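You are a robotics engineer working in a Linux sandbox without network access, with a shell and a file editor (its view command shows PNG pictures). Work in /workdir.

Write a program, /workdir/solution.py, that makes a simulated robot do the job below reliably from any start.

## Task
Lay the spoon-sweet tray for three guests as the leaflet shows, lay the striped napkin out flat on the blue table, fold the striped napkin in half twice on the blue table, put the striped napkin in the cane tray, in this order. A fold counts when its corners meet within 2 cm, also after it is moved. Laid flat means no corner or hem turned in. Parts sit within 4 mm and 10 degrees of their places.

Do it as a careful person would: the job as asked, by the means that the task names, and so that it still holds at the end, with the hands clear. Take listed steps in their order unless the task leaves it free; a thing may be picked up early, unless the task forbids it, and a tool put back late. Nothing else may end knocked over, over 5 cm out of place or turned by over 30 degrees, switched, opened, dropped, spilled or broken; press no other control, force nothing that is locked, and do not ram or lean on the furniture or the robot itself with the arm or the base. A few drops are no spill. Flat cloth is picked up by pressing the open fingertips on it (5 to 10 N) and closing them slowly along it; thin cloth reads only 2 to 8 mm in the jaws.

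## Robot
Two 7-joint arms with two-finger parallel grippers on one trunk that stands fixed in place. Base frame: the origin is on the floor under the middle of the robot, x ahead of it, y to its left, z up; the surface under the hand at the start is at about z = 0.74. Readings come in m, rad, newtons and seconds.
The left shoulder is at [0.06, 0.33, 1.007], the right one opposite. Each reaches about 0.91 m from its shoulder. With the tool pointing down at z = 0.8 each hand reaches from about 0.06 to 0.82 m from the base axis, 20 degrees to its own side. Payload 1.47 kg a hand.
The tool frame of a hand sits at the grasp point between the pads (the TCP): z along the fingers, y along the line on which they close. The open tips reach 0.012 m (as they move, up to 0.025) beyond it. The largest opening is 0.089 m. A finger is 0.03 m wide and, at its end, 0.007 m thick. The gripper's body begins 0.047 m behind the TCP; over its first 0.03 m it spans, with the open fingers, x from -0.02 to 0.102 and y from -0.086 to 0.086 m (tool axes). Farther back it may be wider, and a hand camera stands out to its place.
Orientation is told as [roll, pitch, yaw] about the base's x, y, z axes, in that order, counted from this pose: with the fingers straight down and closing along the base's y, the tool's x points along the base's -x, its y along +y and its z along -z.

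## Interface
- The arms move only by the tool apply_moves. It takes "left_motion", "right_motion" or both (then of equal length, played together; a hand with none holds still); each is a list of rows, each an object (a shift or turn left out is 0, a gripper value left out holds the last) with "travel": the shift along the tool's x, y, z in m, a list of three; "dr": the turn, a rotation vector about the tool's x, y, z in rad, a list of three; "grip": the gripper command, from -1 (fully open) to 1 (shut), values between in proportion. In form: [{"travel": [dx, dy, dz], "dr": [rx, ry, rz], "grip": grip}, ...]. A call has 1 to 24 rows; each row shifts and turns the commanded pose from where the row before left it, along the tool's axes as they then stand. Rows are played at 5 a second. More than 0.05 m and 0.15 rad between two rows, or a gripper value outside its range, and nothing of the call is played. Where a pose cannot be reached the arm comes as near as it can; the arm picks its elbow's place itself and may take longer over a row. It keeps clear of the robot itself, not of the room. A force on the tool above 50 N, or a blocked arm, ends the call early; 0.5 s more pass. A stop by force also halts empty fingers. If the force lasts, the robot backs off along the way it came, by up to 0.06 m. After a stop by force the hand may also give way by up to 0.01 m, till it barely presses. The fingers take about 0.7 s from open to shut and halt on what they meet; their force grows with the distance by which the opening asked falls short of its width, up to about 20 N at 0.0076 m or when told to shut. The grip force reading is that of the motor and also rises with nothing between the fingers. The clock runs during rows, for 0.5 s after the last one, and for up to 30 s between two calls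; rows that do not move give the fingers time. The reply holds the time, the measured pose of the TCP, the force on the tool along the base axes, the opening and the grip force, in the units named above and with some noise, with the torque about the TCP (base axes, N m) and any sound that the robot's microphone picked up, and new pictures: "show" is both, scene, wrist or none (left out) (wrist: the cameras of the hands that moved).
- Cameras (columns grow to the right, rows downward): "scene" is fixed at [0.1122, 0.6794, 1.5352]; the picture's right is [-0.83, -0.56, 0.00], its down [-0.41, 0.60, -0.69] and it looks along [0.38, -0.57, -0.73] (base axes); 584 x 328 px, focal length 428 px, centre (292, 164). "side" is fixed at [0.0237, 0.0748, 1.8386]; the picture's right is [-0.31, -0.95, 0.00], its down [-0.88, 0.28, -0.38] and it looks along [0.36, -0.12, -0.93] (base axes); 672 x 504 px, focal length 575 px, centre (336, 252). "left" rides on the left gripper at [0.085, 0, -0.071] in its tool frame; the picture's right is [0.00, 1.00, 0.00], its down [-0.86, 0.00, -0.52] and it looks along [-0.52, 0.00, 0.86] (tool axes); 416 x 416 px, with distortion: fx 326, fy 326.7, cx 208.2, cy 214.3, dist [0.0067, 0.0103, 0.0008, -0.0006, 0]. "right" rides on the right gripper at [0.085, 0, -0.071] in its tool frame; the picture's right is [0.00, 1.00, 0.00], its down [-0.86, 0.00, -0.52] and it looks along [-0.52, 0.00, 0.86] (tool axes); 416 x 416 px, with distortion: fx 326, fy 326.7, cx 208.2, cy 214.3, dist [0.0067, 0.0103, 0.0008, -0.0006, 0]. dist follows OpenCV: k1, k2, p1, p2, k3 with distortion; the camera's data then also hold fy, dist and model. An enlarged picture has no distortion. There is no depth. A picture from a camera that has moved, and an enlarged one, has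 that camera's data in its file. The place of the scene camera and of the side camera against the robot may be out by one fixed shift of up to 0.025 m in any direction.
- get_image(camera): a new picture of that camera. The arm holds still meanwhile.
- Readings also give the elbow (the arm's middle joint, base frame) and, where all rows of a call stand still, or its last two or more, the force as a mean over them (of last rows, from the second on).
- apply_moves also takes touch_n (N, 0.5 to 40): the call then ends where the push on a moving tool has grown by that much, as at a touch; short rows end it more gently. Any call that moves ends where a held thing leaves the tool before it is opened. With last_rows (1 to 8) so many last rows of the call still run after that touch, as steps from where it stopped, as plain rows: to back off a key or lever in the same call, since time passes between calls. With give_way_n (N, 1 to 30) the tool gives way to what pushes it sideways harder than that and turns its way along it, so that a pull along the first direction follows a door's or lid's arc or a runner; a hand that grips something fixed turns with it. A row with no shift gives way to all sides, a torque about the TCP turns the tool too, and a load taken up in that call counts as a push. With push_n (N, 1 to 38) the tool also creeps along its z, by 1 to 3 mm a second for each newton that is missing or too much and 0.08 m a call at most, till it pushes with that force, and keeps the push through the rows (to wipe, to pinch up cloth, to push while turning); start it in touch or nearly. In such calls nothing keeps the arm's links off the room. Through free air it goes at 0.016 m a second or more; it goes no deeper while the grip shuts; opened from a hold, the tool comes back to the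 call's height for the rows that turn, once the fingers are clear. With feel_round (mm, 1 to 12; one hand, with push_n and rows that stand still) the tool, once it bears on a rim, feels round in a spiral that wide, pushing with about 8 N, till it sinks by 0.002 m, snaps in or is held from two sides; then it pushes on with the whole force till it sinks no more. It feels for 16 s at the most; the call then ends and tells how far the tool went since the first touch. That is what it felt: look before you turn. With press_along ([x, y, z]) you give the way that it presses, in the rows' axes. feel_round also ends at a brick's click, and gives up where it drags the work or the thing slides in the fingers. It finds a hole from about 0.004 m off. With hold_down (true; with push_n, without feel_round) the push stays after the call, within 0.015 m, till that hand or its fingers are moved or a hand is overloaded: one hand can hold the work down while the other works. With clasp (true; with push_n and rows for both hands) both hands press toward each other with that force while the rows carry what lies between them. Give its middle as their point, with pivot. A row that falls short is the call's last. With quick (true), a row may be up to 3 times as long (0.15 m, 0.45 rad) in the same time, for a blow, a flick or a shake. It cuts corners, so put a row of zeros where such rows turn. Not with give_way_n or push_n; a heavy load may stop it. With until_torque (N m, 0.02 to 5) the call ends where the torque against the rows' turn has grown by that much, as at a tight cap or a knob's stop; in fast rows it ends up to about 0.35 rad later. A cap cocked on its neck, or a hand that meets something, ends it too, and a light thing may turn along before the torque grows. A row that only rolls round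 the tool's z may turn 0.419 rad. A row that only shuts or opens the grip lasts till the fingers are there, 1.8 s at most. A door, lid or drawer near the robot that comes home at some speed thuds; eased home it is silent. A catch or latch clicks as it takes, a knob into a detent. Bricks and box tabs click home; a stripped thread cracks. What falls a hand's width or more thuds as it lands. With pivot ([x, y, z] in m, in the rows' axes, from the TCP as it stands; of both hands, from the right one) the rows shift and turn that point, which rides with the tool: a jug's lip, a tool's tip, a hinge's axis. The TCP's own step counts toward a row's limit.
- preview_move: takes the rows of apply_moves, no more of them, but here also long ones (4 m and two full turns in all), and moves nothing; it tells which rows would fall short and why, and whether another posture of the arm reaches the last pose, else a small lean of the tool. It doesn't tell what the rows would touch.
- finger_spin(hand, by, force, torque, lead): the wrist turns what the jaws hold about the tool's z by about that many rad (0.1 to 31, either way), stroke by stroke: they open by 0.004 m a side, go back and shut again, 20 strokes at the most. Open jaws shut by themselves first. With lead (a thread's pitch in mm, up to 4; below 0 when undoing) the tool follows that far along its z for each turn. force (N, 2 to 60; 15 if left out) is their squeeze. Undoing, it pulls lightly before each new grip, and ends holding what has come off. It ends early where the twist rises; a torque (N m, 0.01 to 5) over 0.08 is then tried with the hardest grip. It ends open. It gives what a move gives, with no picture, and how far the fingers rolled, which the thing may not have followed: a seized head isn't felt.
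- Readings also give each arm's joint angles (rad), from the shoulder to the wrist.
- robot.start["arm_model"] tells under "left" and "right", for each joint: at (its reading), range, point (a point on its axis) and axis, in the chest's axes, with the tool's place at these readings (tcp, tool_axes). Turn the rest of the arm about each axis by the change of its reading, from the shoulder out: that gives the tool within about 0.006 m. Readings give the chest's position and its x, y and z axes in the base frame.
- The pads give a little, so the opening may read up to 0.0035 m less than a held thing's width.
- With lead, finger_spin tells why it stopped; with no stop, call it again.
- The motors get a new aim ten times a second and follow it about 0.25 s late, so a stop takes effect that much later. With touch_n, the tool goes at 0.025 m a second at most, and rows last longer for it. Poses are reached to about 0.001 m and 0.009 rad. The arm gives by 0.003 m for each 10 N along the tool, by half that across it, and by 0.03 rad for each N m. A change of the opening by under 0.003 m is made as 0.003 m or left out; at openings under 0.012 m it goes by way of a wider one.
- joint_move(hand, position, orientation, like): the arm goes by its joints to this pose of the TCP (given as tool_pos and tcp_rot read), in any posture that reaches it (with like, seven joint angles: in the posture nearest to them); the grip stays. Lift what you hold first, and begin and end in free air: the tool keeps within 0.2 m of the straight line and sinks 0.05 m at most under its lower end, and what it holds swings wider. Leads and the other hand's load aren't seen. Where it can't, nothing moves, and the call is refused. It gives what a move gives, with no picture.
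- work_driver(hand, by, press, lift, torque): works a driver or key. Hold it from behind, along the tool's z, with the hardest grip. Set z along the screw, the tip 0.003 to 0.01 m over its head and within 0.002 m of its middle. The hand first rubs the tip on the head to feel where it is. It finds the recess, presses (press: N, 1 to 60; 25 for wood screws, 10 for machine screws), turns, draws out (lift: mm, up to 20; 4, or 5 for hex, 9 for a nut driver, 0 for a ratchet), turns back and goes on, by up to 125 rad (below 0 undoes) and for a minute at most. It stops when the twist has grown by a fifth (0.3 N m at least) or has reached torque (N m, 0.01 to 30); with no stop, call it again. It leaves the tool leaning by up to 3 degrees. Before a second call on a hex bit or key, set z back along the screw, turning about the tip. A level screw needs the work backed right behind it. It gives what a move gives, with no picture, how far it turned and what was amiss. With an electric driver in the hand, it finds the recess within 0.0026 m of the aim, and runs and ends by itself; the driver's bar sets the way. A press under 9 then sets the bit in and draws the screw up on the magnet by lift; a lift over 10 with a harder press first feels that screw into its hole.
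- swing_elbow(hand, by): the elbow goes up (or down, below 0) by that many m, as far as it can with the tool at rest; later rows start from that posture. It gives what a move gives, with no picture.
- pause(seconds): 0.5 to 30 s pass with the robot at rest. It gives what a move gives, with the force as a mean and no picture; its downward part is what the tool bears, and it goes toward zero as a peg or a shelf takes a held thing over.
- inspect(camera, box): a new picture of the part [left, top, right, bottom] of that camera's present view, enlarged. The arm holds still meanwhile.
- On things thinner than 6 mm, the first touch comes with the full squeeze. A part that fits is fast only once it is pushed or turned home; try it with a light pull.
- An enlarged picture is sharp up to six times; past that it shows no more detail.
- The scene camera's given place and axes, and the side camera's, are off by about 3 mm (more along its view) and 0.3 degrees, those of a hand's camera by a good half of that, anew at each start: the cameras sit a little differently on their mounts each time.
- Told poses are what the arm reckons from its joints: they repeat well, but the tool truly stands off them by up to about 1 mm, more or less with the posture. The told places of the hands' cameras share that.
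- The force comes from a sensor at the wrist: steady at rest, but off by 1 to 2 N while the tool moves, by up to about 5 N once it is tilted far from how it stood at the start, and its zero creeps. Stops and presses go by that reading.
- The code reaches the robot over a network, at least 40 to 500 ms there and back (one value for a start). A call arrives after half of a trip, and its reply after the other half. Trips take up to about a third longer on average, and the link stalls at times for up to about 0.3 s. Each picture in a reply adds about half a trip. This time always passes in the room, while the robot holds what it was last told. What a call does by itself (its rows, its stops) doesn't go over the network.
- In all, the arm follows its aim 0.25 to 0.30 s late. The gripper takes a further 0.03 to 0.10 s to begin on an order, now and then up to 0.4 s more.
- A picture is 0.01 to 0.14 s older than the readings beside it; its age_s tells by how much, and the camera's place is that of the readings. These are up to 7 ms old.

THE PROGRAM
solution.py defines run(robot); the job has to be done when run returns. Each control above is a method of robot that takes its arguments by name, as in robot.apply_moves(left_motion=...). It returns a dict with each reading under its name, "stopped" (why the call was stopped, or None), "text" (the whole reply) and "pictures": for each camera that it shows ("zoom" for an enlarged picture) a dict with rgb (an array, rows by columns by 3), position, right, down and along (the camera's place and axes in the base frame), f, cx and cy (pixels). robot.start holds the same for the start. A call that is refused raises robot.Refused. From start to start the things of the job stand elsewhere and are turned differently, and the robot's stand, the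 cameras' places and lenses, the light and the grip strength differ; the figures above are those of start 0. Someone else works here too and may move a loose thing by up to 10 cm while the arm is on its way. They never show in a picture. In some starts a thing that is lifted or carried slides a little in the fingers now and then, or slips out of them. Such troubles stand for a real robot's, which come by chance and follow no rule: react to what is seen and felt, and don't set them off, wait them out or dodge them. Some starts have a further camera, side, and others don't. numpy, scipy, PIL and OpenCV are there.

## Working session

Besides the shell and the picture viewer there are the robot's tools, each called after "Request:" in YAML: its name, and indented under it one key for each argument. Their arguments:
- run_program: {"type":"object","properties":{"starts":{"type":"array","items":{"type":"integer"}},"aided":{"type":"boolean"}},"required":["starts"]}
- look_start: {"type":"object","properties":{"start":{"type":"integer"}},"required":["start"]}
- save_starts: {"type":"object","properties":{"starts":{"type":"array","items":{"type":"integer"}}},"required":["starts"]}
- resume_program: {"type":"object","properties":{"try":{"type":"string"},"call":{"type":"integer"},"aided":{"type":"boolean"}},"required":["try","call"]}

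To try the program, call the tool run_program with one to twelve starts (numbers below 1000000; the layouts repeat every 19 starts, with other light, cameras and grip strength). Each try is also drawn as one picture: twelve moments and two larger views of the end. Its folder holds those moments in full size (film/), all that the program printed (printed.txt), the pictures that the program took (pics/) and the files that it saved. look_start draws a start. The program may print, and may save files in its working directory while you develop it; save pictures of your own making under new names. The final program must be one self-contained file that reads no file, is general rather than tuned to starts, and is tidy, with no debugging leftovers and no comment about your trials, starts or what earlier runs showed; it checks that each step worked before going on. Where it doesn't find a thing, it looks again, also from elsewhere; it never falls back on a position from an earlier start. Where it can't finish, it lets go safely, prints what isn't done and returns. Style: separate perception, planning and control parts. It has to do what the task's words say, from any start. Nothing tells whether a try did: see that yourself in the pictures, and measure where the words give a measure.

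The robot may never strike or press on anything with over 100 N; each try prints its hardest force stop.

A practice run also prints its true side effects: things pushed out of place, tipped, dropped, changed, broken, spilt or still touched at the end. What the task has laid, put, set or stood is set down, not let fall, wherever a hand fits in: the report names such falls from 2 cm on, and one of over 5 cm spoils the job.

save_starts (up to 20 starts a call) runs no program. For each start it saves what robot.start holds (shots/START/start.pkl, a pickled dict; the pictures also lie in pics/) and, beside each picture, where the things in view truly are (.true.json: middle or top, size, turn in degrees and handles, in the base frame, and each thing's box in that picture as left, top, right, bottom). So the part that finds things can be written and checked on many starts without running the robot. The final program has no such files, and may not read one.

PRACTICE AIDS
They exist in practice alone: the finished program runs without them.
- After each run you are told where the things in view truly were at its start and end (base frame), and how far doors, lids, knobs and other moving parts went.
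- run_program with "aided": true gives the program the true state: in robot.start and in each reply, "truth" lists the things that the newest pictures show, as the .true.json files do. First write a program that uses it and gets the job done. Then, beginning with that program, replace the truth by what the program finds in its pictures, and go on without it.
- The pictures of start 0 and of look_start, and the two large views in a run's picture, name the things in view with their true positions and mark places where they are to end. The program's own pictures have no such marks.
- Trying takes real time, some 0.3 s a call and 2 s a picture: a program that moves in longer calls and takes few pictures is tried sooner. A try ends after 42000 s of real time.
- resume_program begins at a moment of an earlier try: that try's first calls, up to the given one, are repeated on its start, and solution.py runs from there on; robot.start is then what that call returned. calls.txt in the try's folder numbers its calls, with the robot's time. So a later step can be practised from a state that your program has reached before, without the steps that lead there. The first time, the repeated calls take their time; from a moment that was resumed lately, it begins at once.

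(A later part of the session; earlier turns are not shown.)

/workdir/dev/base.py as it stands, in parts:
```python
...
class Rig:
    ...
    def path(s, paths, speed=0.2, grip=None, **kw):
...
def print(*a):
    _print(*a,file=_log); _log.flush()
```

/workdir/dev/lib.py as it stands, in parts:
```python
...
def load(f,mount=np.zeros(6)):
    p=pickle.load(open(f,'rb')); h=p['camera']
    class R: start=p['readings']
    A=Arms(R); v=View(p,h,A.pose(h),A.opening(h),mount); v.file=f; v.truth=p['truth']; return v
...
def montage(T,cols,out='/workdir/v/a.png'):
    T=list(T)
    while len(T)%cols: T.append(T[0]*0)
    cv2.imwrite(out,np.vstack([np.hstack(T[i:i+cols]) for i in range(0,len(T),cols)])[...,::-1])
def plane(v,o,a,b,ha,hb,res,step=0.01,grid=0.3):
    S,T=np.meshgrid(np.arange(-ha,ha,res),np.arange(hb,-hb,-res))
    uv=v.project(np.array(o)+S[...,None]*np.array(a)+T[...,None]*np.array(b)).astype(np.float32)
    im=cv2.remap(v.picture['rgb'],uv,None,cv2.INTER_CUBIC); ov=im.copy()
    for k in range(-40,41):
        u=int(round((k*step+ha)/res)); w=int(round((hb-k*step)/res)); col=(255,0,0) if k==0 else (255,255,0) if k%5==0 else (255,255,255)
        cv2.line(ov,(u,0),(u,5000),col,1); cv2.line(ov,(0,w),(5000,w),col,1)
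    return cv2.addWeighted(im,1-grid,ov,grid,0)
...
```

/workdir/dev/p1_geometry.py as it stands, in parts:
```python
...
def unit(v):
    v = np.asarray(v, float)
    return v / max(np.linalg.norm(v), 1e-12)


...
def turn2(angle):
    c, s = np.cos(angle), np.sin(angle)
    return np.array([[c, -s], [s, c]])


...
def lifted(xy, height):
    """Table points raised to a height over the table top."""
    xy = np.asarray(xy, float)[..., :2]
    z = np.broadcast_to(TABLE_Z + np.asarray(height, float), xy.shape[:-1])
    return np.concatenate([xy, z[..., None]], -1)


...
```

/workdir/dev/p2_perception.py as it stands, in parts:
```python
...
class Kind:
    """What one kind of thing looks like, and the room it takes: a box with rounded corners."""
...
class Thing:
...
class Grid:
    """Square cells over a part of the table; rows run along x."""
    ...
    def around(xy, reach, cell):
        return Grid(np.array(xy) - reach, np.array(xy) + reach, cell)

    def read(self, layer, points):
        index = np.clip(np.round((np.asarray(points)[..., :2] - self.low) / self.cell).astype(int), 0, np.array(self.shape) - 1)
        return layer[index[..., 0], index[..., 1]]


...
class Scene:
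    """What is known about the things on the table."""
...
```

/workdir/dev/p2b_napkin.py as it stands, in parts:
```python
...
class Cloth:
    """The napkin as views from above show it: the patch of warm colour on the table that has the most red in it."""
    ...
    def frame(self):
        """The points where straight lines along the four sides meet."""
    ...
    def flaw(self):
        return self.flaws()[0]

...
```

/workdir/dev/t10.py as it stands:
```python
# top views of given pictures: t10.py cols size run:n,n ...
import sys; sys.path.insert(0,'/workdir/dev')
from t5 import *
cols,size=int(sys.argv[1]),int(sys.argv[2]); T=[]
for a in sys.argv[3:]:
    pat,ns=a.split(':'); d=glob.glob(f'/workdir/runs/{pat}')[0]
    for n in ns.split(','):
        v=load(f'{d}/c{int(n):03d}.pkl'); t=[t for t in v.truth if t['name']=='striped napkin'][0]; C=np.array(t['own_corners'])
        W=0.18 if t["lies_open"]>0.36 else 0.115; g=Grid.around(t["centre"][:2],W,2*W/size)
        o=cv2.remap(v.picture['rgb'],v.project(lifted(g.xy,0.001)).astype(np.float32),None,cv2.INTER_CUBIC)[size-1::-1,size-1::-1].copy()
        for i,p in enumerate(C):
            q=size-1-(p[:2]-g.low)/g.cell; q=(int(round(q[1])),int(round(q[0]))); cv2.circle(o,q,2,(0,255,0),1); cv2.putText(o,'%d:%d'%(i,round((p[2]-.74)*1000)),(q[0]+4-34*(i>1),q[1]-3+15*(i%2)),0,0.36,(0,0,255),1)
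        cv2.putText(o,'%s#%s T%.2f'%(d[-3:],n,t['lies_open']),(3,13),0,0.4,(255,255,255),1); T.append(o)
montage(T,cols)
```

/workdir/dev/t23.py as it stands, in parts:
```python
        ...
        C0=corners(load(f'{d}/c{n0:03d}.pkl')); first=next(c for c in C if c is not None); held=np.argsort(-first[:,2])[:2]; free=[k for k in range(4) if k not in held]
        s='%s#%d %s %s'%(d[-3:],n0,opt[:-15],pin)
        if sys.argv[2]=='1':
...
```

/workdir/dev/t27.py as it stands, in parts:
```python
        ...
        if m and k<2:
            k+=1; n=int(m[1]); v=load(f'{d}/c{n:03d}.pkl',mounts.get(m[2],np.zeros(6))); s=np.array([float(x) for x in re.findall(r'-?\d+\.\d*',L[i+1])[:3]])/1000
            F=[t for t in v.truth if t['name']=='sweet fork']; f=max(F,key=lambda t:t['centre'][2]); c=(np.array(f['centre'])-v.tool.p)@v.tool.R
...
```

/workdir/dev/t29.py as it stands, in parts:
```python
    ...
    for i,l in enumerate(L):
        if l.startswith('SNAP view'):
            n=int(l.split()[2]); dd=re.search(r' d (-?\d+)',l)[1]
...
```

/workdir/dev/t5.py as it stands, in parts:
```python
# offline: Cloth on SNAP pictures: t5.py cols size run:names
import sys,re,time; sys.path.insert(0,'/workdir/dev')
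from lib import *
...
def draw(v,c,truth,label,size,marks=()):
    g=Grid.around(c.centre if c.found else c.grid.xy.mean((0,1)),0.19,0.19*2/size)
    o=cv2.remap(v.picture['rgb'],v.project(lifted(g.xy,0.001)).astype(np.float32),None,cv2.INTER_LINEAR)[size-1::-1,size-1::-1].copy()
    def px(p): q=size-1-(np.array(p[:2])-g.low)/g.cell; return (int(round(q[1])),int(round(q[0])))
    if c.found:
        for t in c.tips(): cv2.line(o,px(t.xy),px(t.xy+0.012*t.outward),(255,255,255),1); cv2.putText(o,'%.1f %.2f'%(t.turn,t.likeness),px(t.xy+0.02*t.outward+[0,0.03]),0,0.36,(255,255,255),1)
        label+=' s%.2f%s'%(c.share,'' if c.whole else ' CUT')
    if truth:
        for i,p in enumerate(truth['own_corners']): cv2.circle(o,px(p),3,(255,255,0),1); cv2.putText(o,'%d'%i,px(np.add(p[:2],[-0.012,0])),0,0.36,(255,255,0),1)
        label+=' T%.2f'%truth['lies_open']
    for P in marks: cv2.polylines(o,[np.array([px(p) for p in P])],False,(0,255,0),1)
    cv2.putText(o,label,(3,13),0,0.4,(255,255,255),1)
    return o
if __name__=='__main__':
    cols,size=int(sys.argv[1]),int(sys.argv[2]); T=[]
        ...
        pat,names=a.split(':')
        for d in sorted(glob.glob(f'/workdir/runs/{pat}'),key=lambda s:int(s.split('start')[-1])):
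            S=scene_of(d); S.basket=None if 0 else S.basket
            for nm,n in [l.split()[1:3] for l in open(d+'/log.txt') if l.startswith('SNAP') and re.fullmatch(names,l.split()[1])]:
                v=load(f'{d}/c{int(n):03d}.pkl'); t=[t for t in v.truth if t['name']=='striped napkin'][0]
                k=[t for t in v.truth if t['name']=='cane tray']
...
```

```bash
cd /workdir; export OMP_NUM_THREADS=1; grep -h "work_jaws<wipe" runs/035_start{208,212,215,217}/log.txt | grep -v touch_down | cut -c1-170 | head -30; grep -n "#240\|#24[1-9] \|#25[0-5] " runs/035_start209/log.txt | cut -c1-230; python3 dev/t10.py 6 240 '035_start208:174,186,200,214,228' '035_start212:111,123,277,291' '035_start215:137,151' '035_start209:241,255,338,352' '035_start217:104,118,132,146' '035_start214:99,117,343,355,369'
```

```text
  #182 t402/1171 work_jaws<wipe L P(0.5030 -0.0978 h0.0255 y3.33 l-0.00,-0.01) F[0.6,-2.1,2.2] w0.0000 g21
  #195 t433/1233 work_jaws<wipe R P(0.6755 -0.3317 h0.0256 y4.21 l-0.01,-0.00) F[-3.8,1.6,5.6] w0.0000 g23
  #209 t468/1302 work_jaws<wipe L P(0.2900 -0.2418 h0.0242 y1.17 l-0.00,-0.00) F[-0.1,-0.2,2.4] w0.0000 g22
  #223 t503/1372 work_jaws<wipe L P(0.2895 -0.2625 h0.0255 y1.16 l0.00,0.00) F[1.7,-1.4,2.0] w0.0000 g22
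  #303 t693/1832 work_jaws<wipe L P(0.5196 -0.0871 h0.0255 y3.04 l0.00,-0.00) F[-0.1,-2.4,3.5] w0.0000 g21
  #353 t814/2115 work_jaws<wipe L P(0.5180 -0.1118 h0.0257 y2.98 l-0.01,-0.02) F[-4.5,-12.6,2.8] w0.0000 g22
  #446 t1042/2692 work_jaws<wipe L P(0.4992 -0.1094 h0.0257 y3.31 l0.01,-0.02) F[1.1,-6.0,7.4] w0.0000 g20
  #458 t1072/2740 work_jaws<wipe R P(0.6654 -0.3134 h0.0252 y4.37 l-0.01,0.00) F[-6.3,3.0,4.8] w0.0000 g22
  #471 t1105/2792 work_jaws<wipe L P(0.2993 -0.2481 h0.0255 y1.36 l0.01,-0.01) F[5.7,-2.0,1.2] w0.0000 g20
  #119 t256/711 work_jaws<wipe L P(0.5779 0.0276 h0.0257 y2.64 l-0.00,-0.01) F[-2.6,-5.7,3.9] w0.0000 g22
  #192 t433/1194 work_jaws<wipe L P(0.3071 -0.0522 h0.0256 y0.95 l0.01,-0.01) F[2.3,-1.2,3.7] w0.0000 g23
  #286 t648/1792 work_jaws<wipe R P(0.6702 -0.2462 h0.0253 y4.15 l-0.00,0.01) F[-5.1,3.5,8.2] w0.0000 g20
  #399 t905/2414 work_jaws<wipe L P(0.5794 0.0376 h0.0257 y2.46 l-0.00,-0.00) F[-4.2,-4.7,3.6] w0.0000 g23
  #411 t934/2459 work_jaws<wipe R P(0.3980 -0.3102 h0.0255 y2.59 l0.01,0.00) F[1.6,2.3,3.6] w0.0000 g22
  #444 t1016/2617 work_jaws<wipe L P(0.6185 -0.1021 h0.0259 y2.03 l-0.00,0.00) F[-1.6,-2.4,2.8] w0.0000 g22
  #146 t302/951 work_jaws<wipe L P(0.3395 -0.1397 h0.0248 y1.19 l0.01,-0.01) F[8.0,-4.2,1.3] w0.0000 g15
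  #218 t464/1485 work_jaws<wipe R P(0.6908 -0.3290 h0.0249 y3.96 l-0.00,-0.00) F[-0.2,0.0,0.8] w0.0000 g16
  #231 t496/1545 work_jaws<wipe L P(0.6247 -0.0482 h0.0248 y2.76 l0.00,-0.00) F[-1.5,-2.7,4.5] w0.0000 g14
  #244 t525/1598 work_jaws<wipe R P(0.4517 -0.3866 h0.0257 y2.75 l0.01,0.00) F[2.5,5.2,7.2] w0.0000 g16
  #258 t557/1661 work_jaws<wipe R P(0.6988 -0.3220 h0.0257 y3.85 l-0.00,0.01) F[-3.7,4.7,7.6] w0.0000 g14
  #272 t588/1716 work_jaws<wipe L P(0.4050 -0.1125 h0.0248 y0.68 l0.00,-0.00) F[1.8,-2.8,3.7] w0.0000 g15
  #424 t934/2542 work_jaws<wipe R P(0.4588 -0.3939 h0.0259 y3.04 l0.00,0.00) F[-0.6,3.0,3.6] w0.0000 g17
  #456 t1007/2734 work_jaws<wipe L P(0.4685 -0.0982 h0.0244 y3.50 l0.01,-0.01) F[0.7,-2.9,7.1] w0.0000 g15
  #113 t244/618 work_jaws<wipe L P(0.3410 -0.0820 h0.0261 y1.50 l0.01,-0.00) F[2.4,-0.2,3.2] w0.0000 g23
  #127 t276/679 work_jaws<wipe R P(0.6422 -0.2374 h0.0251 y4.15 l-0.00,0.00) F[-2.4,1.4,3.6] w0.0000 g23
  #141 t309/745 work_jaws<wipe L P(0.3261 0.0297 h0.0261 y0.91 l0.00,-0.00) F[1.2,-1.5,2.3] w0.0000 g22
  #176 t391/950 work_jaws<wipe R P(0.6220 -0.1038 h0.0249 y4.66 l-0.01,0.00) F[-8.9,1.1,7.4] w0.0000 g22
  #363 t818/2100 work_jaws<wipe L P(0.3380 0.0566 h0.0261 y0.97 l0.01,-0.01) F[4.1,-3.0,6.9] w0.0000 g20
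306:  #240 t607/1661 travel<view R P(0.4058 -0.3047 h0.3628 y3.22 l0.35,0.02) F[0.0,0.0,-0.3] w0.0888 g0
307:  #241 pic right look<view [[0.319,-0.46,0.753],[0.578,-0.404,0.745],[0.506,-0.141,0.741],[0.288,-0.217,0.763]] 0.95
311:  #242 t611/1665 travel<come_over<wipe R P(0.5153 -0.3344 h0.1283 y4.24 l-0.00,0.00) F[-0.2,-0.5,-0.5] w0.0000 g23
312:  #243 t618/1671 travel<come_over<wipe L P(0.3220 -0.2345 h0.1326 y1.10 l-0.00,0.00) F[-0.6,0.7,0.6] w0.0000 g23
313:  #244 t620/1673 travel<come_over<wipe L P(0.3207 -0.2350 h0.1323 y1.10 l-0.00,0.00) F[-0.5,0.3,0.4] w0.0000 g23
314:  #245 pic right look<come_over<wipe [[0.319,-0.46,0.753],[0.578,-0.404,0.745],[0.506,-0.141,0.741],[0.288,-0.217,0.763]] 0.95
315:  #246 t622/1675 come_over<wipe L P(0.3211 -0.2356 h0.0424 y1.10 l-0.00,-0.00) F[-1.0,0.0,0.5] w0.0000 g22 R P(0.5157 -0.3346 h0.0419 y4.24 l-0.00,0.00) F[-0.5,-0.2,0.2] w0.0000 g23
316:  #247 t623/1679 touch_down<wipe R P(0.5160 -0.3353 h0.0259 y4.24 l-0.00,0.00) F[-0.2,-0.2,0.7] w0.0000 g23 touch
317:  #248 t625/1688 wipe R P(0.5183 -0.3351 h0.0254 y4.24 l0.00,0.00) F[-3.4,-0.8,13.5] w0.0000 g23
318:  #249 t627/1697 touch_down<work_jaws<wipe L P(0.3205 -0.2355 h0.0254 y1.10 l-0.00,-0.00) F[-1.1,0.7,0.7] w0.0000 g22 touch
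319:  #250 t631/1717 work_jaws<wipe L P(0.2418 -0.1952 h0.0254 y1.10 l0.01,-0.01) F[3.7,-1.7,8.2] w0.0000 g22
320:  #251 t633/1723 rise<wipe L P(0.2388 -0.1927 h0.0897 y1.10 l0.00,-0.00) F[0.6,-0.8,0.3] w0.0000 g22 R P(0.5145 -0.3347 h0.0869 y4.24 l-0.01,0.00) F[-2.0,0.4,-0.1] w0.0000 g22
321:  #252 t638/1734 travel<park<take_turn L P(0.2619 0.4970 h0.3186 y3.62 l0.00,-0.00) F[-0.8,0.6,-0.1] w0.0000 g22
322:  #253 t640/1736 travel<park<take_turn L P(0.2495 0.6206 h0.3613 y4.10 l0.00,-0.00) F[-1.2,0.5,0.7] w0.0000 g23
323:  #254 t644/1739 travel<view R P(0.4017 -0.3033 h0.3625 y3.22 l0.35,0.02) F[0.0,-0.2,-0.4] w0.0888 g0
324:  #255 pic right look<view [[0.413,-0.411,0.748],[0.557,-0.421,0.74],[0.556,-0.23,0.741],[0.535,-0.307,0.755]] 0.32
```

View /workdir/v/a.png

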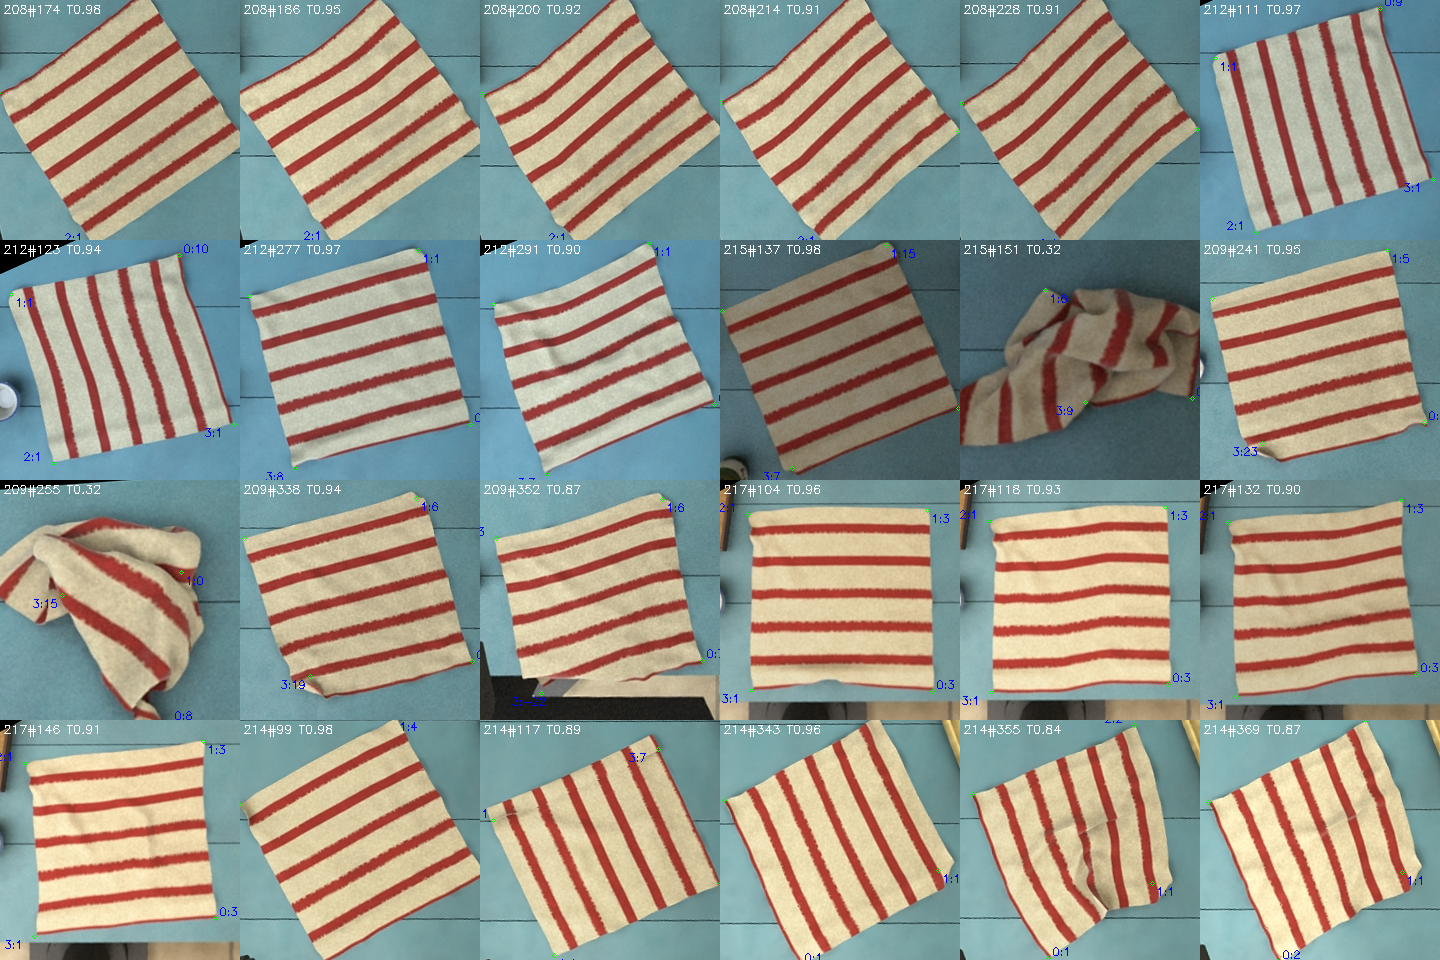

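```bash
cd /workdir; export OMP_NUM_THREADS=1
cat > dev/t30.py <<'E'
# per-corner flaws before/after each cloth step -> runs/X/steps.pk
import sys,re; sys.path.insert(0,'/workdir/dev')
from t5 import *
def state(d,n,S):
    v=load(f'{d}/c{n:03d}.pkl'); t=[t for t in v.truth if t['name']=='striped napkin'][0]; C=np.array(t['own_corners'])
    c=Cloth([v],Grid.around(t['centre'][:2],0.26,0.001),S); o=dict(n=n,C=C,share=c.share,T=t['lies_open'])
    if c.share>0.8:
        Fr=c.frame(); k=[int(np.linalg.norm(Fr-p[:2],axis=1).argmin()) for p in C]
        if len(set(k))==4:
            Fr=Fr[k]; o.update(F=Fr,off=1000*np.linalg.norm(Fr-C[:,:2],axis=1),z=1000*(C[:,2]-.74),sides=1000*np.linalg.norm(Fr-np.roll(Fr,-1,0),axis=1),d=1000*c.flaw().depth)
            sp=np.vstack(np.linspace(Fr,np.roll(Fr,1,0),60)); dep=-c.grid.read(c.inside,sp); o['dc']=np.array([1000*dep[np.linalg.norm(sp-f,axis=1)<0.07].max() for f in Fr])
    return o
def steps(d):
    f=d+'/steps.pk'
    if os.path.exists(f): return pickle.load(open(f,'rb'))
    S=Scene(); S.table=Thing(Kind('t',(3,3),0,0),np.zeros(2),0); S.solids=lambda:[]
    out=[]; last=None; op={}
    for l in open(d+'/log.txt'):
        if l.startswith('SNAP view'):
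            s=state(d,int(l.split()[2]),S)
            if last: out.append(dict(op,d=d,a=last,b=s))
            last=s; op=dict(kind='spread')
        elif l[:4] in ('WIPE','FLIP','TUG ','FOLD','STOW'): op['kind']=l[:4].strip().lower()
        elif l.startswith('SETBACK'): op['setback']=l
        elif l.startswith('OPT'): op['opt']=l[4:].strip()
        elif l.startswith('SPAN'): op['span']=[float(x) for x in l.split()[1:]]
        elif l.startswith('PINCH'): op['w']={x[0]:float(x[1:]) for x in l.split()[1:3] if x[0] in 'lr'}; op['style']=l[l.index('Style'):].strip() if 'Style' in l else ''
        elif ' work_jaws<pinch_up' in l or ' work_jaws<undo_pinches' in l:
            op['at' if 'jaws<pinch_up' in l else 'undo']={m[0].lower():np.array([float(x) for x in m[1:]]) for m in re.findall(r'([LR]) P\((\S+) (\S+) h(\S+) y(\S+) ',l)}
    pickle.dump(out,open(f,'wb')); return out
def allsteps(*pats): return [s for p in pats for d in sorted(glob.glob('/workdir/runs/'+p)) for s in steps(d)]
if __name__=='__main__': print(len(allsteps(*sys.argv[1:])))
E
(python3 dev/t30.py '035*' '032*' & python3 dev/t30.py '034*' '033*' '031*'; wait)
cat > dev/t31.py <<'E'
import sys; sys.path.insert(0,'/workdir/dev')
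from t30 import *
A=[s for s in allsteps(*sys.argv[1:]) if s['kind']=='spread' and 'setback' not in s and 'off' in s['b'] and len(s.get('at',()))==2]
R={}
for s in A:
    a,b=s['a'],s['b']
    if 'off' not in a or a['share']<0.86: pre='crumpled'
    held=[int(np.linalg.norm(a['C'][:,:2]-p[:2],axis=1).argmin()) for p in s['at'].values()]
    for i in range(4):
        pre='crumpled' if 'off' not in a or a['share']<0.86 else 'short' if a['sides'].min()<262 else 'clean' if a['dc'][i]<6.5 else 'slight' if a['dc'][i]<10.5 else 'flawed'
        R.setdefault(('held' if i in held else 'free',pre),[]).append((b['dc'][i],b['off'][i],b['z'][i],b['sides'].min()))
for k in sorted(R):
    x=np.array(R[k]); print(k,len(x),'dc',np.histogram(x[:,0],[-9,4.5,6.5,8.5,10.5,15,20,99])[0],'off',np.histogram(x[:,1],[0,6,10,15,20,30,999])[0],'short',(x[:,3]<262).sum())
E
python3 dev/t31.py '03[1-5]*'
```

```text
507
571
('free', 'clean') 37 dc [31  6  0  0  0  0  0] off [30  6  1  0  0  0] short 8
('free', 'crumpled') 298 dc [154  51  27  22  19  17   8] off [137  57  33  18  23  30] short 214
('free', 'flawed') 14 dc [ 0  0  0  0 13  0  1] off [ 0  0  0 12  1  1] short 3
('free', 'short') 288 dc [185  41  17   8  14  11  12] off [166  50  18  15   7  32] short 172
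('free', 'slight') 11 dc [1 5 3 2 0 0 0] off [2 6 1 0 2 0] short 3
('held', 'clean') 53 dc [48  4  0  0  1  0  0] off [43  7  1  1  1  0] short 12
('held', 'crumpled') 298 dc [170  40  37  10  26   9   6] off [112  52  26  14  46  48] short 214
('held', 'flawed') 2 dc [1 0 0 0 1 0 0] off [0 1 0 0 1 0] short 1
('held', 'short') 288 dc [194  38  24  13  17   2   0] off [139  45  42  22  18  22] short 172
('held', 'slight') 7 dc [4 0 1 1 1 0 0] off [4 1 0 0 2 0] short 1
```

```bash
cd /workdir; export OMP_NUM_THREADS=1; cat > dev/t32.py <<'E'
import sys; sys.path.insert(0,'/workdir/dev')
from t30 import *
def tile(d,st,up,label='',size=176,marks=(),W=0.165):
    v=load(f'{d}/c{st["n"]:03d}.pkl'); o=lifted(st['C'][:,:2].mean(0),0.001); b=np.append(up,0); a=np.array([up[1],-up[0],0]); res=2*W/size
    im=plane(v,o,a,b,W,W,res,grid=0)[:size,:size].copy(); px=lambda p:(int(((np.append(p[:2],o[2])-o)@a+W)/res),int((W-(np.append(p[:2],o[2])-o)@b)/res))
    for p in st['C']: cv2.circle(im,px(p),2,(0,255,0),-1)
    for p in marks: cv2.circle(im,px(p),4,(0,0,255),1)
    cv2.putText(im,'%s#%d %s'%(d[-3:],st['n'],label),(20,size//2),0,0.4,(0,0,160),1); return im
def up_of(s,key='undo'):
    l,r=s[key]['l'][:2],s[key]['r'][:2]; st=s['b' if key=='undo' else 'a']; u=turn2(np.pi/2)@unit(l-r); return u*np.sign(((l+r)/2-st['C'][:,:2].mean(0))@u)
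if __name__=='__main__':
    A=[s for s in allsteps('034*','035*') if s['kind']=='spread' and 'setback' not in s and 'off' in s['b'] and len(s.get('undo',()))==2 and s['b']['share']>0.85 and s['b']['sides'].min()<262 and s['a']['share']<0.86]
    print(len(A)); T=[]
    for s in A[:24]: T+=[tile(s['d'],s['a'],up_of(s,'at'),marks=s['at'].values()),tile(s['d'],s['b'],up_of(s),'%.1f/%.1f'%tuple(s['w'].values()))]
    montage(T,8)
E
python3 dev/t32.py
```

```text
42
```

View /workdir/v/a.png

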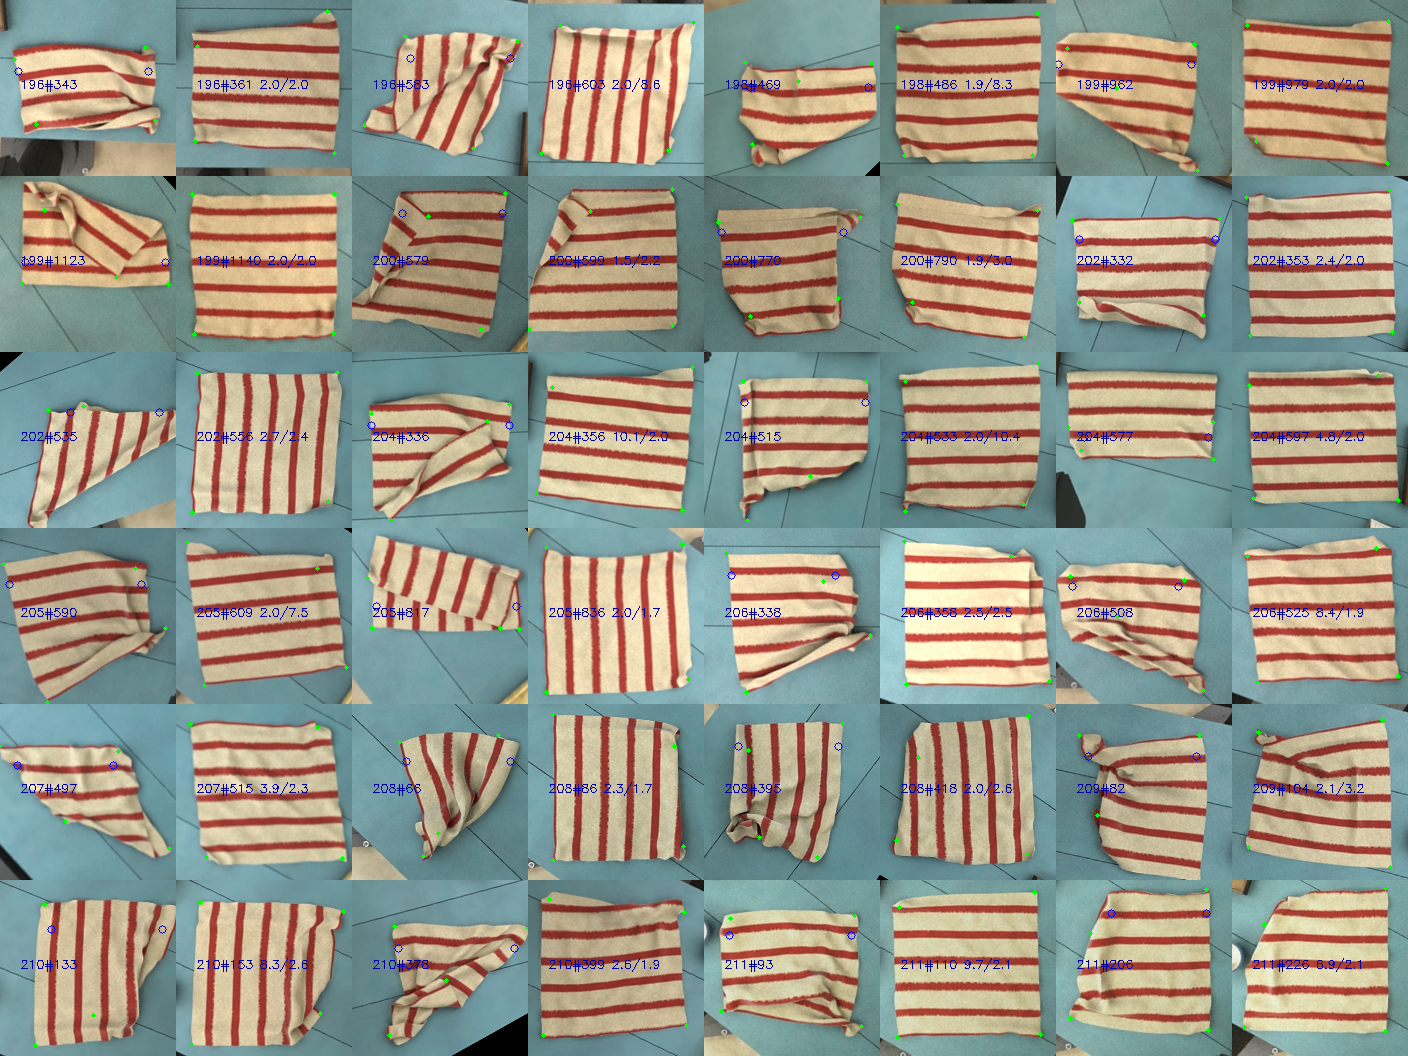

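```bash
cd /workdir; export OMP_NUM_THREADS=1; cat > dev/t33.py <<'E'
import sys; sys.path.insert(0,'/workdir/dev')
from t32 import *
A=[s for s in allsteps(*sys.argv[1:]) if s['kind']=='fold' and 'setback' not in s and 'off' in s['a'] and 'at' in s]
T=[]
for s in A:
    a,b=s['a'],s['b']; C=b['C']; l,r=s['at']['l'][:2],s['at']['r'][:2]; u=turn2(np.pi/2)@unit(l-r); m=(l+r)/2
    side=np.sign((a['C'][:,:2]-m)@u); along=np.sign((a['C'][:,:2]-m)@(l-r)); prs=[[i for i in range(4) if along[i]==k] for k in (1,-1)]
    if any(len(p)!=2 for p in prs): continue
    o=unit(C[:,:2].mean(0)-np.array(load(f"{s['d']}/c{b['n']:03d}.pkl").truth and [t for t in load(f"{s['d']}/c{b['n']:03d}.pkl").truth if t['name']=='striped napkin'][0]['centre'][:2])); w=turn2(np.pi/2)@o
    txt=[]
    for p in prs:
        p=sorted(p,key=lambda i:C[i,2]); dd=1000*(C[p[1]]-C[p[0]]); txt.append('e%2.0f (out %+3.0f side %+3.0f up %2.0f) pre off %2.0f/%2.0f z %2.0f/%2.0f'%(np.linalg.norm(dd),dd[:2]@o,dd[:2]@w*np.sign((C[p[0],:2]-C[:,:2].mean(0))@w),dd[2],a['off'][p[0]],a['off'][p[1]],a['z'][p[0]],a['z'][p[1]]))
    print(s['d'][-12:],a['n'],'d%2.0f T%.2f'%(a['d'],a['T']),s.get('w'),' | '.join(txt))
    T+=[tile(s['d'],a,u,marks=s['at'].values()),tile(s['d'],b,o,W=0.165)]
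montage(T[:48],8)
E
python3 dev/t33.py '034*'
```

```text
034_start195 366 d 7 T0.99 {'l': 2.0, 'r': 2.0} e 2 (out  +1 side  -2 up  0) pre off  1/ 5 z  3/ 1 | e 3 (out  -3 side  +1 up  1) pre off  1/ 8 z  1/ 1
034_start195 499 d 6 T0.97 {'l': 2.0, 'r': 2.0} e19 (out -17 side  -9 up  0) pre off  2/ 5 z  1/12 | e15 (out -15 side  +1 up  1) pre off  3/ 7 z  2/12
034_start196 408 d89 T0.99 {'l': 4.3, 'r': 2.0} e 8 (out  +3 side  -8 up  2) pre off 193/146 z  1/-1 | e 6 (out  +5 side  +2 up  2) pre off 44/122 z  6/ 1
034_start198 388 d 7 T0.97 {'l': 1.9, 'r': 1.9} e14 (out +11 side -10 up  2) pre off  3/ 7 z  1/ 1 | e 6 (out  +2 side  +5 up  2) pre off 10/11 z  2/ 3
034_start198 596 d 8 T0.98 {'l': 1.9, 'r': 1.9} e11 (out +11 side  -1 up  1) pre off  4/ 4 z  1/ 1 | e22 (out  -7 side -17 up 12) pre off  4/21 z  5/13
034_start199 1026 d 9 T0.97 {'l': 2.0, 'r': 2.0} e40 (out -12 side -25 up 28) pre off  4/21 z  1/27 | e 8 (out  +2 side  +5 up  6) pre off  3/ 4 z  5/ 6
034_start199 1165 d10 T0.95 {'l': 2.0, 'r': 2.0} e 7 (out  +6 side  +3 up  1) pre off 11/ 5 z  1/ 1 | e11 (out -11 side  +0 up  2) pre off 10/ 7 z  1/ 1
034_start200 640 d 4 T0.99 {'l': 1.9, 'r': 2.2} e 6 (out  -0 side  -6 up  0) pre off  3/ 2 z  1/ 2 | e15 (out  -0 side +15 up  3) pre off  3/ 1 z  1/ 1
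034_start202 373 d 4 T0.98 {'l': 2.4, 'r': 2.4} e 8 (out  +3 side  -4 up  5) pre off  5/ 1 z  3/ 1 | e 1 (out  +0 side  -1 up  1) pre off  2/ 1 z  1/ 1
034_start202 564 d 7 T0.94 {'l': 2.0, 'r': 2.0} e12 (out  -1 side -12 up  0) pre off  6/ 4 z  1/ 1 | e30 (out +21 side +17 up 14) pre off  8/ 8 z 12/ 9
034_start203 558 d 4 T0.97 {'l': 2.0, 'r': 1.6} e20 (out  -0 side  -8 up 18) pre off  3/11 z  3/15 | e17 (out -17 side  -2 up  2) pre off  7/ 4 z 10/ 1
034_start204 373 d 7 T0.97 {'l': 2.0, 'r': 2.0} e 5 (out  +0 side  +1 up  5) pre off  2/ 8 z  2/ 6 | e11 (out  +3 side  -9 up  4) pre off  0/ 2 z  1/ 4
034_start205 782 d12 T0.95 {'l': 3.5, 'r': 2.0} e44 (out -43 side -10 up  0) pre off 10/10 z  1/ 1 | e 4 (out  -2 side  +4 up  0) pre off  6/ 8 z  1/ 2
034_start206 414 d 5 T0.96 {'l': 10.9, 'r': 1.9} e16 (out  -4 side +14 up  7) pre off  5/ 4 z 10/ 2 | e10 (out  +6 side  -9 up  1) pre off  4/ 4 z  1/ 1
```

View /workdir/v/a.png

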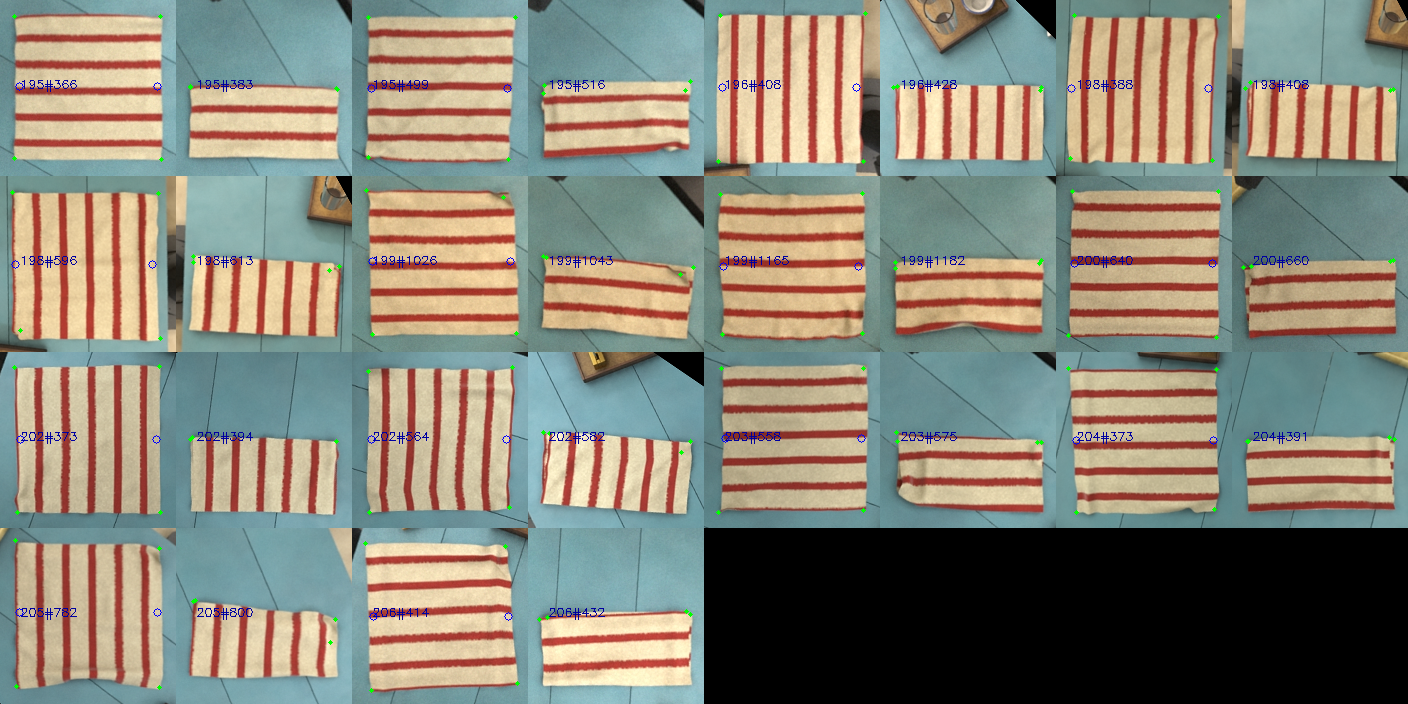

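```bash
cd /workdir; export OMP_NUM_THREADS=1; sed -n 75,160p dev/p3_planning.py; grep -n "def colour_field" -A16 dev/p2_perception.py; grep -h -B2 "passed its limit" runs/035_start*/log.txt | grep -v work_jaws | cut -c1-200
```

```text
def best_grasp(hand, thing, tilt, room, solids):
    """The cheapest way to have the open jaws around a thing, and its cost."""
    yaws = thing.yaw + np.arange(0, 2 * np.pi, np.pi if thing.kind is FORK else np.pi / 36)
    poses = [grasp_pose(thing, yaw, tilt) for yaw in yaws]
    reach = np.array([min(room_alone(hand, pose), room_alone(hand, pose.moved(up=0.11))) for pose in poses])
    clear = clearance(poses, hand_points(GRIPS[thing.kind.name].opening(room)), apart_from(solids, thing))
    twist = np.array([abs(arm_posture(hand, pose)[2] - np.pi) for pose in poses])
    in_row = [solid.xy - thing.xy for solid in solids if solid.kind is thing.kind is FORK and dist(solid.xy, thing.xy) < 0.06]
    hidden = np.array([any(offset @ heading(yaw) < -0.01 for offset in in_row) for yaw in yaws])
    cost = (2e4 * np.maximum(0.015 - clear, 0) ** 2 + 50 * (clear < 0.001) + 40 * np.maximum(0.03 - reach, 0)
            + 1000 * (reach < 0) + 0.1 * twist + TILT_COST * abs(tilt) + 2 * hidden)
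    return poses[cost.argmin()], cost.min()


@dataclass
class Transfer:
    hand: str
    tilt: float
    pick: Pose
    place: Pose
    cost: float


def plan_transfer(part, goal, solids, hands=HANDS):
    """Chooses the hand, its tilt, and how it stands at a part and at the part's goal."""
    grip, plans = GRIPS[part.kind.name], []
    for tilt in TILTS:
        if plans and min(plan.cost for plan in plans) < 2 * TILT_COST * abs(tilt):
            continue
        for hand in hands:
            pick, pick_cost = best_grasp(hand, part, tilt, grip.room_before, solids)
            place, place_cost = best_grasp(hand, goal, tilt, grip.room_after, apart_from(solids, part))
            plans.append(Transfer(hand, tilt, pick, place, pick_cost + place_cost + 0.3 * (hand == "right")))
    return min(plans, key=lambda plan: plan.cost)


def plan_route(hand, start, goal, body, solids, margin=0.02):
    """Poses that lead up, across and down, no higher than the things in between ask for."""
    goal = wound(hand, goal)
    count = int(max(dist(start.xy, goal.xy) / 0.02, abs(goal.yaw - start.yaw) / 0.2)) + 2
    line = [start.mix(goal, t) for t in np.linspace(0, 1, count)]
    nearest = min(0.26, *(dist(pose.xy, SHOULDER[hand][:2]) for pose in (start, goal)))
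    for i, pose in enumerate(line):
        out = pose.xy - SHOULDER[hand][:2]
        line[i] = pose.moved(unit(out) * max(nearest - np.linalg.norm(out), 0))
    height = min(start.height, goal.height)
    while height < 0.36 and clearance([pose.at_height(height) for pose in line], body, solids).min() < margin:
        height += 0.01
    first, last = max(start.height, height), max(goal.height, height)
    across = [line[i].at_height(first + (last - first) * i / (count - 1)) for i in (*range(0, count - 1, 6), count - 1)]
    return across + [goal]


def bare_spot(near, radius, scene):
    """The nearest place on the table with nothing within a radius."""
    spots = near + patch(*[np.arange(-0.4, 0.4, 0.01)] * 2)
    room = np.min([-scene.table.gap(spots), np.linalg.norm(spots - scene.napkin, axis=1) - 0.14,
                   *(solid.gap(spots) for solid in scene.solids())], 0)
    return spots[(np.linalg.norm(spots - near, axis=1) + 100 * np.maximum(radius - room, 0)).argmin()]


def survey_pose(hand, spot, slant):
    out = spot - SHOULDER[hand][:2]
    return viewing_pose(lifted(spot, 0), 0.47, bearing(out) + np.pi, slant - 2 * max(np.linalg.norm(out) - 0.62, 0), 0.08)


def calibration_poses(hand, tray, solids):
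    """Upright poses over the tray, at two heights and turned both ways."""
    out = tray.xy - SHOULDER[hand][:2]
    for radius, low in itertools.product(np.arange(np.clip(np.linalg.norm(out), 0.31, 0.68), 0.3, -0.01), (0.11, 0.15, 0.19)):
        spot = SHOULDER[hand][:2] + unit(out) * radius
        poses = [Pose(lifted(spot, low + rise), bearing(out) + turn * np.pi)
                 for turn, rise in ((0.5, 0.13), (0.5, 0.0), (1.0, 0.0), (1.5, 0.0), (1.5, 0.13))]
        if (min(reach_margin(hand, pose) for pose in poses) > 0.01
                and clearance(poses, hand_points(MAX_OPENING), solids).min() > 0.015):
            break
    return poses

213:def colour_field(views, grid, height, test):
214-    """At each cell, the share of the views seeing it in which its colour passes a test."""
215-    total, count = np.zeros(grid.shape, np.float32), np.zeros(grid.shape, np.float32)
216-    for view in views:
217-        colour, seen = view.sample(lifted(grid.xy, height))
218-        total += seen * test(colour)
219-        count += seen
220-    return total / np.maximum(count, 1)
221-
222-
223-def gather(layer, offsets, weights, cell):
224-    """At each cell, the weighted mean of a layer at these offsets from it."""
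225-    cells = np.round(offsets / cell).astype(int)
226-    middle = np.abs(cells).max()
227-    kernel = np.zeros((2 * middle + 1,) * 2, np.float32)
228-    np.add.at(kernel, tuple(cells.T + middle), weights / len(cells))
229-    return cv2.filter2D(layer, -1, kernel, borderType=cv2.BORDER_CONSTANT)
  #379 t962/2531 rise<wipe L P(0.2376 -0.2023 h0.0948 y1.11 l0.02,-0.01) F[11.5,-5.5,-0.1] w0.0000 g23 R P(0.5040 -0.3381 h0.0872 y4.26 l-0.02,-0.00) F[-11.7,5.2,-0.1] w0.0000 g22
  #380 t964/2539 travel<park<take_turn L P(0.2576 -0.1060 h0.1401 y1.50 l0.08,-0.08) F[14.9,-11.8,-3.7] w0.0000 g23 stopped in row 7 (right hand): the force on the tool passed its limit at 61
--
  #340 t798/2291 rise<wipe L P(0.5927 -0.0568 h0.0882 y2.76 l-0.00,0.00) F[-1.0,-2.6,-0.8] w0.0000 g17 R P(0.5129 -0.2514 h0.0857 y2.75 l-0.00,-0.00) F[0.1,2.9,-0.4] w0.0000 g19
  #341 t800/2298 travel<park<take_turn L P(0.5343 0.0290 h0.1544 y2.97 l0.02,-0.05) F[3.1,4.4,2.3] w0.0000 g16 stopped in row 6 (right hand): the force on the tool passed its limit at 62
--
  #252 t567/1636 rise<wipe L P(0.5453 -0.0705 h0.0903 y2.63 l-0.01,-0.02) F[-4.5,-12.9,-0.4] w0.0000 g22 R P(0.4545 -0.2382 h0.0870 y2.66 l0.01,0.02) F[5.3,13.8,-0.3] w0.0000 g22
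  #253 t569/1644 travel<park<take_turn L P(0.4970 -0.0243 h0.1500 y2.78 l-0.00,-0.09) F[-1.4,-13.7,-1.5] w0.0000 g22 stopped in row 5 (left hand): the force on the tool passed its limit at 68 
--
  #294 t706/1808 rise<wipe L P(0.4478 -0.2338 h0.0806 y2.69 l-0.00,-0.01) F[-1.6,-7.8,-0.4] w0.0000 g22 R P(0.3957 -0.4330 h0.0917 y2.70 l0.00,0.01) F[1.5,8.4,-1.2] w0.0000 g21
  #295 t707/1816 travel<park<take_turn L P(0.4249 -0.1874 h0.1472 y2.78 l0.01,-0.06) F[4.3,2.4,1.4] w0.0000 g22 stopped in row 5 (right hand): the force on the tool passed its limit at 65
--
  #147 t303/958 rise<wipe L P(0.3366 -0.1389 h0.0927 y1.19 l0.00,-0.01) F[4.1,-2.2,0.2] w0.0000 g15 R P(0.5664 -0.2317 h0.0861 y4.33 l-0.01,-0.00) F[-4.7,2.0,0.1] w0.0000 g15
  #148 t305/970 travel<park<take_turn L P(0.3376 -0.0416 h0.1651 y1.60 l0.04,-0.06) F[-0.6,-0.8,0.2] w0.0000 g15 stopped in row 6 (right hand): the force on the tool passed its limit at 61
```

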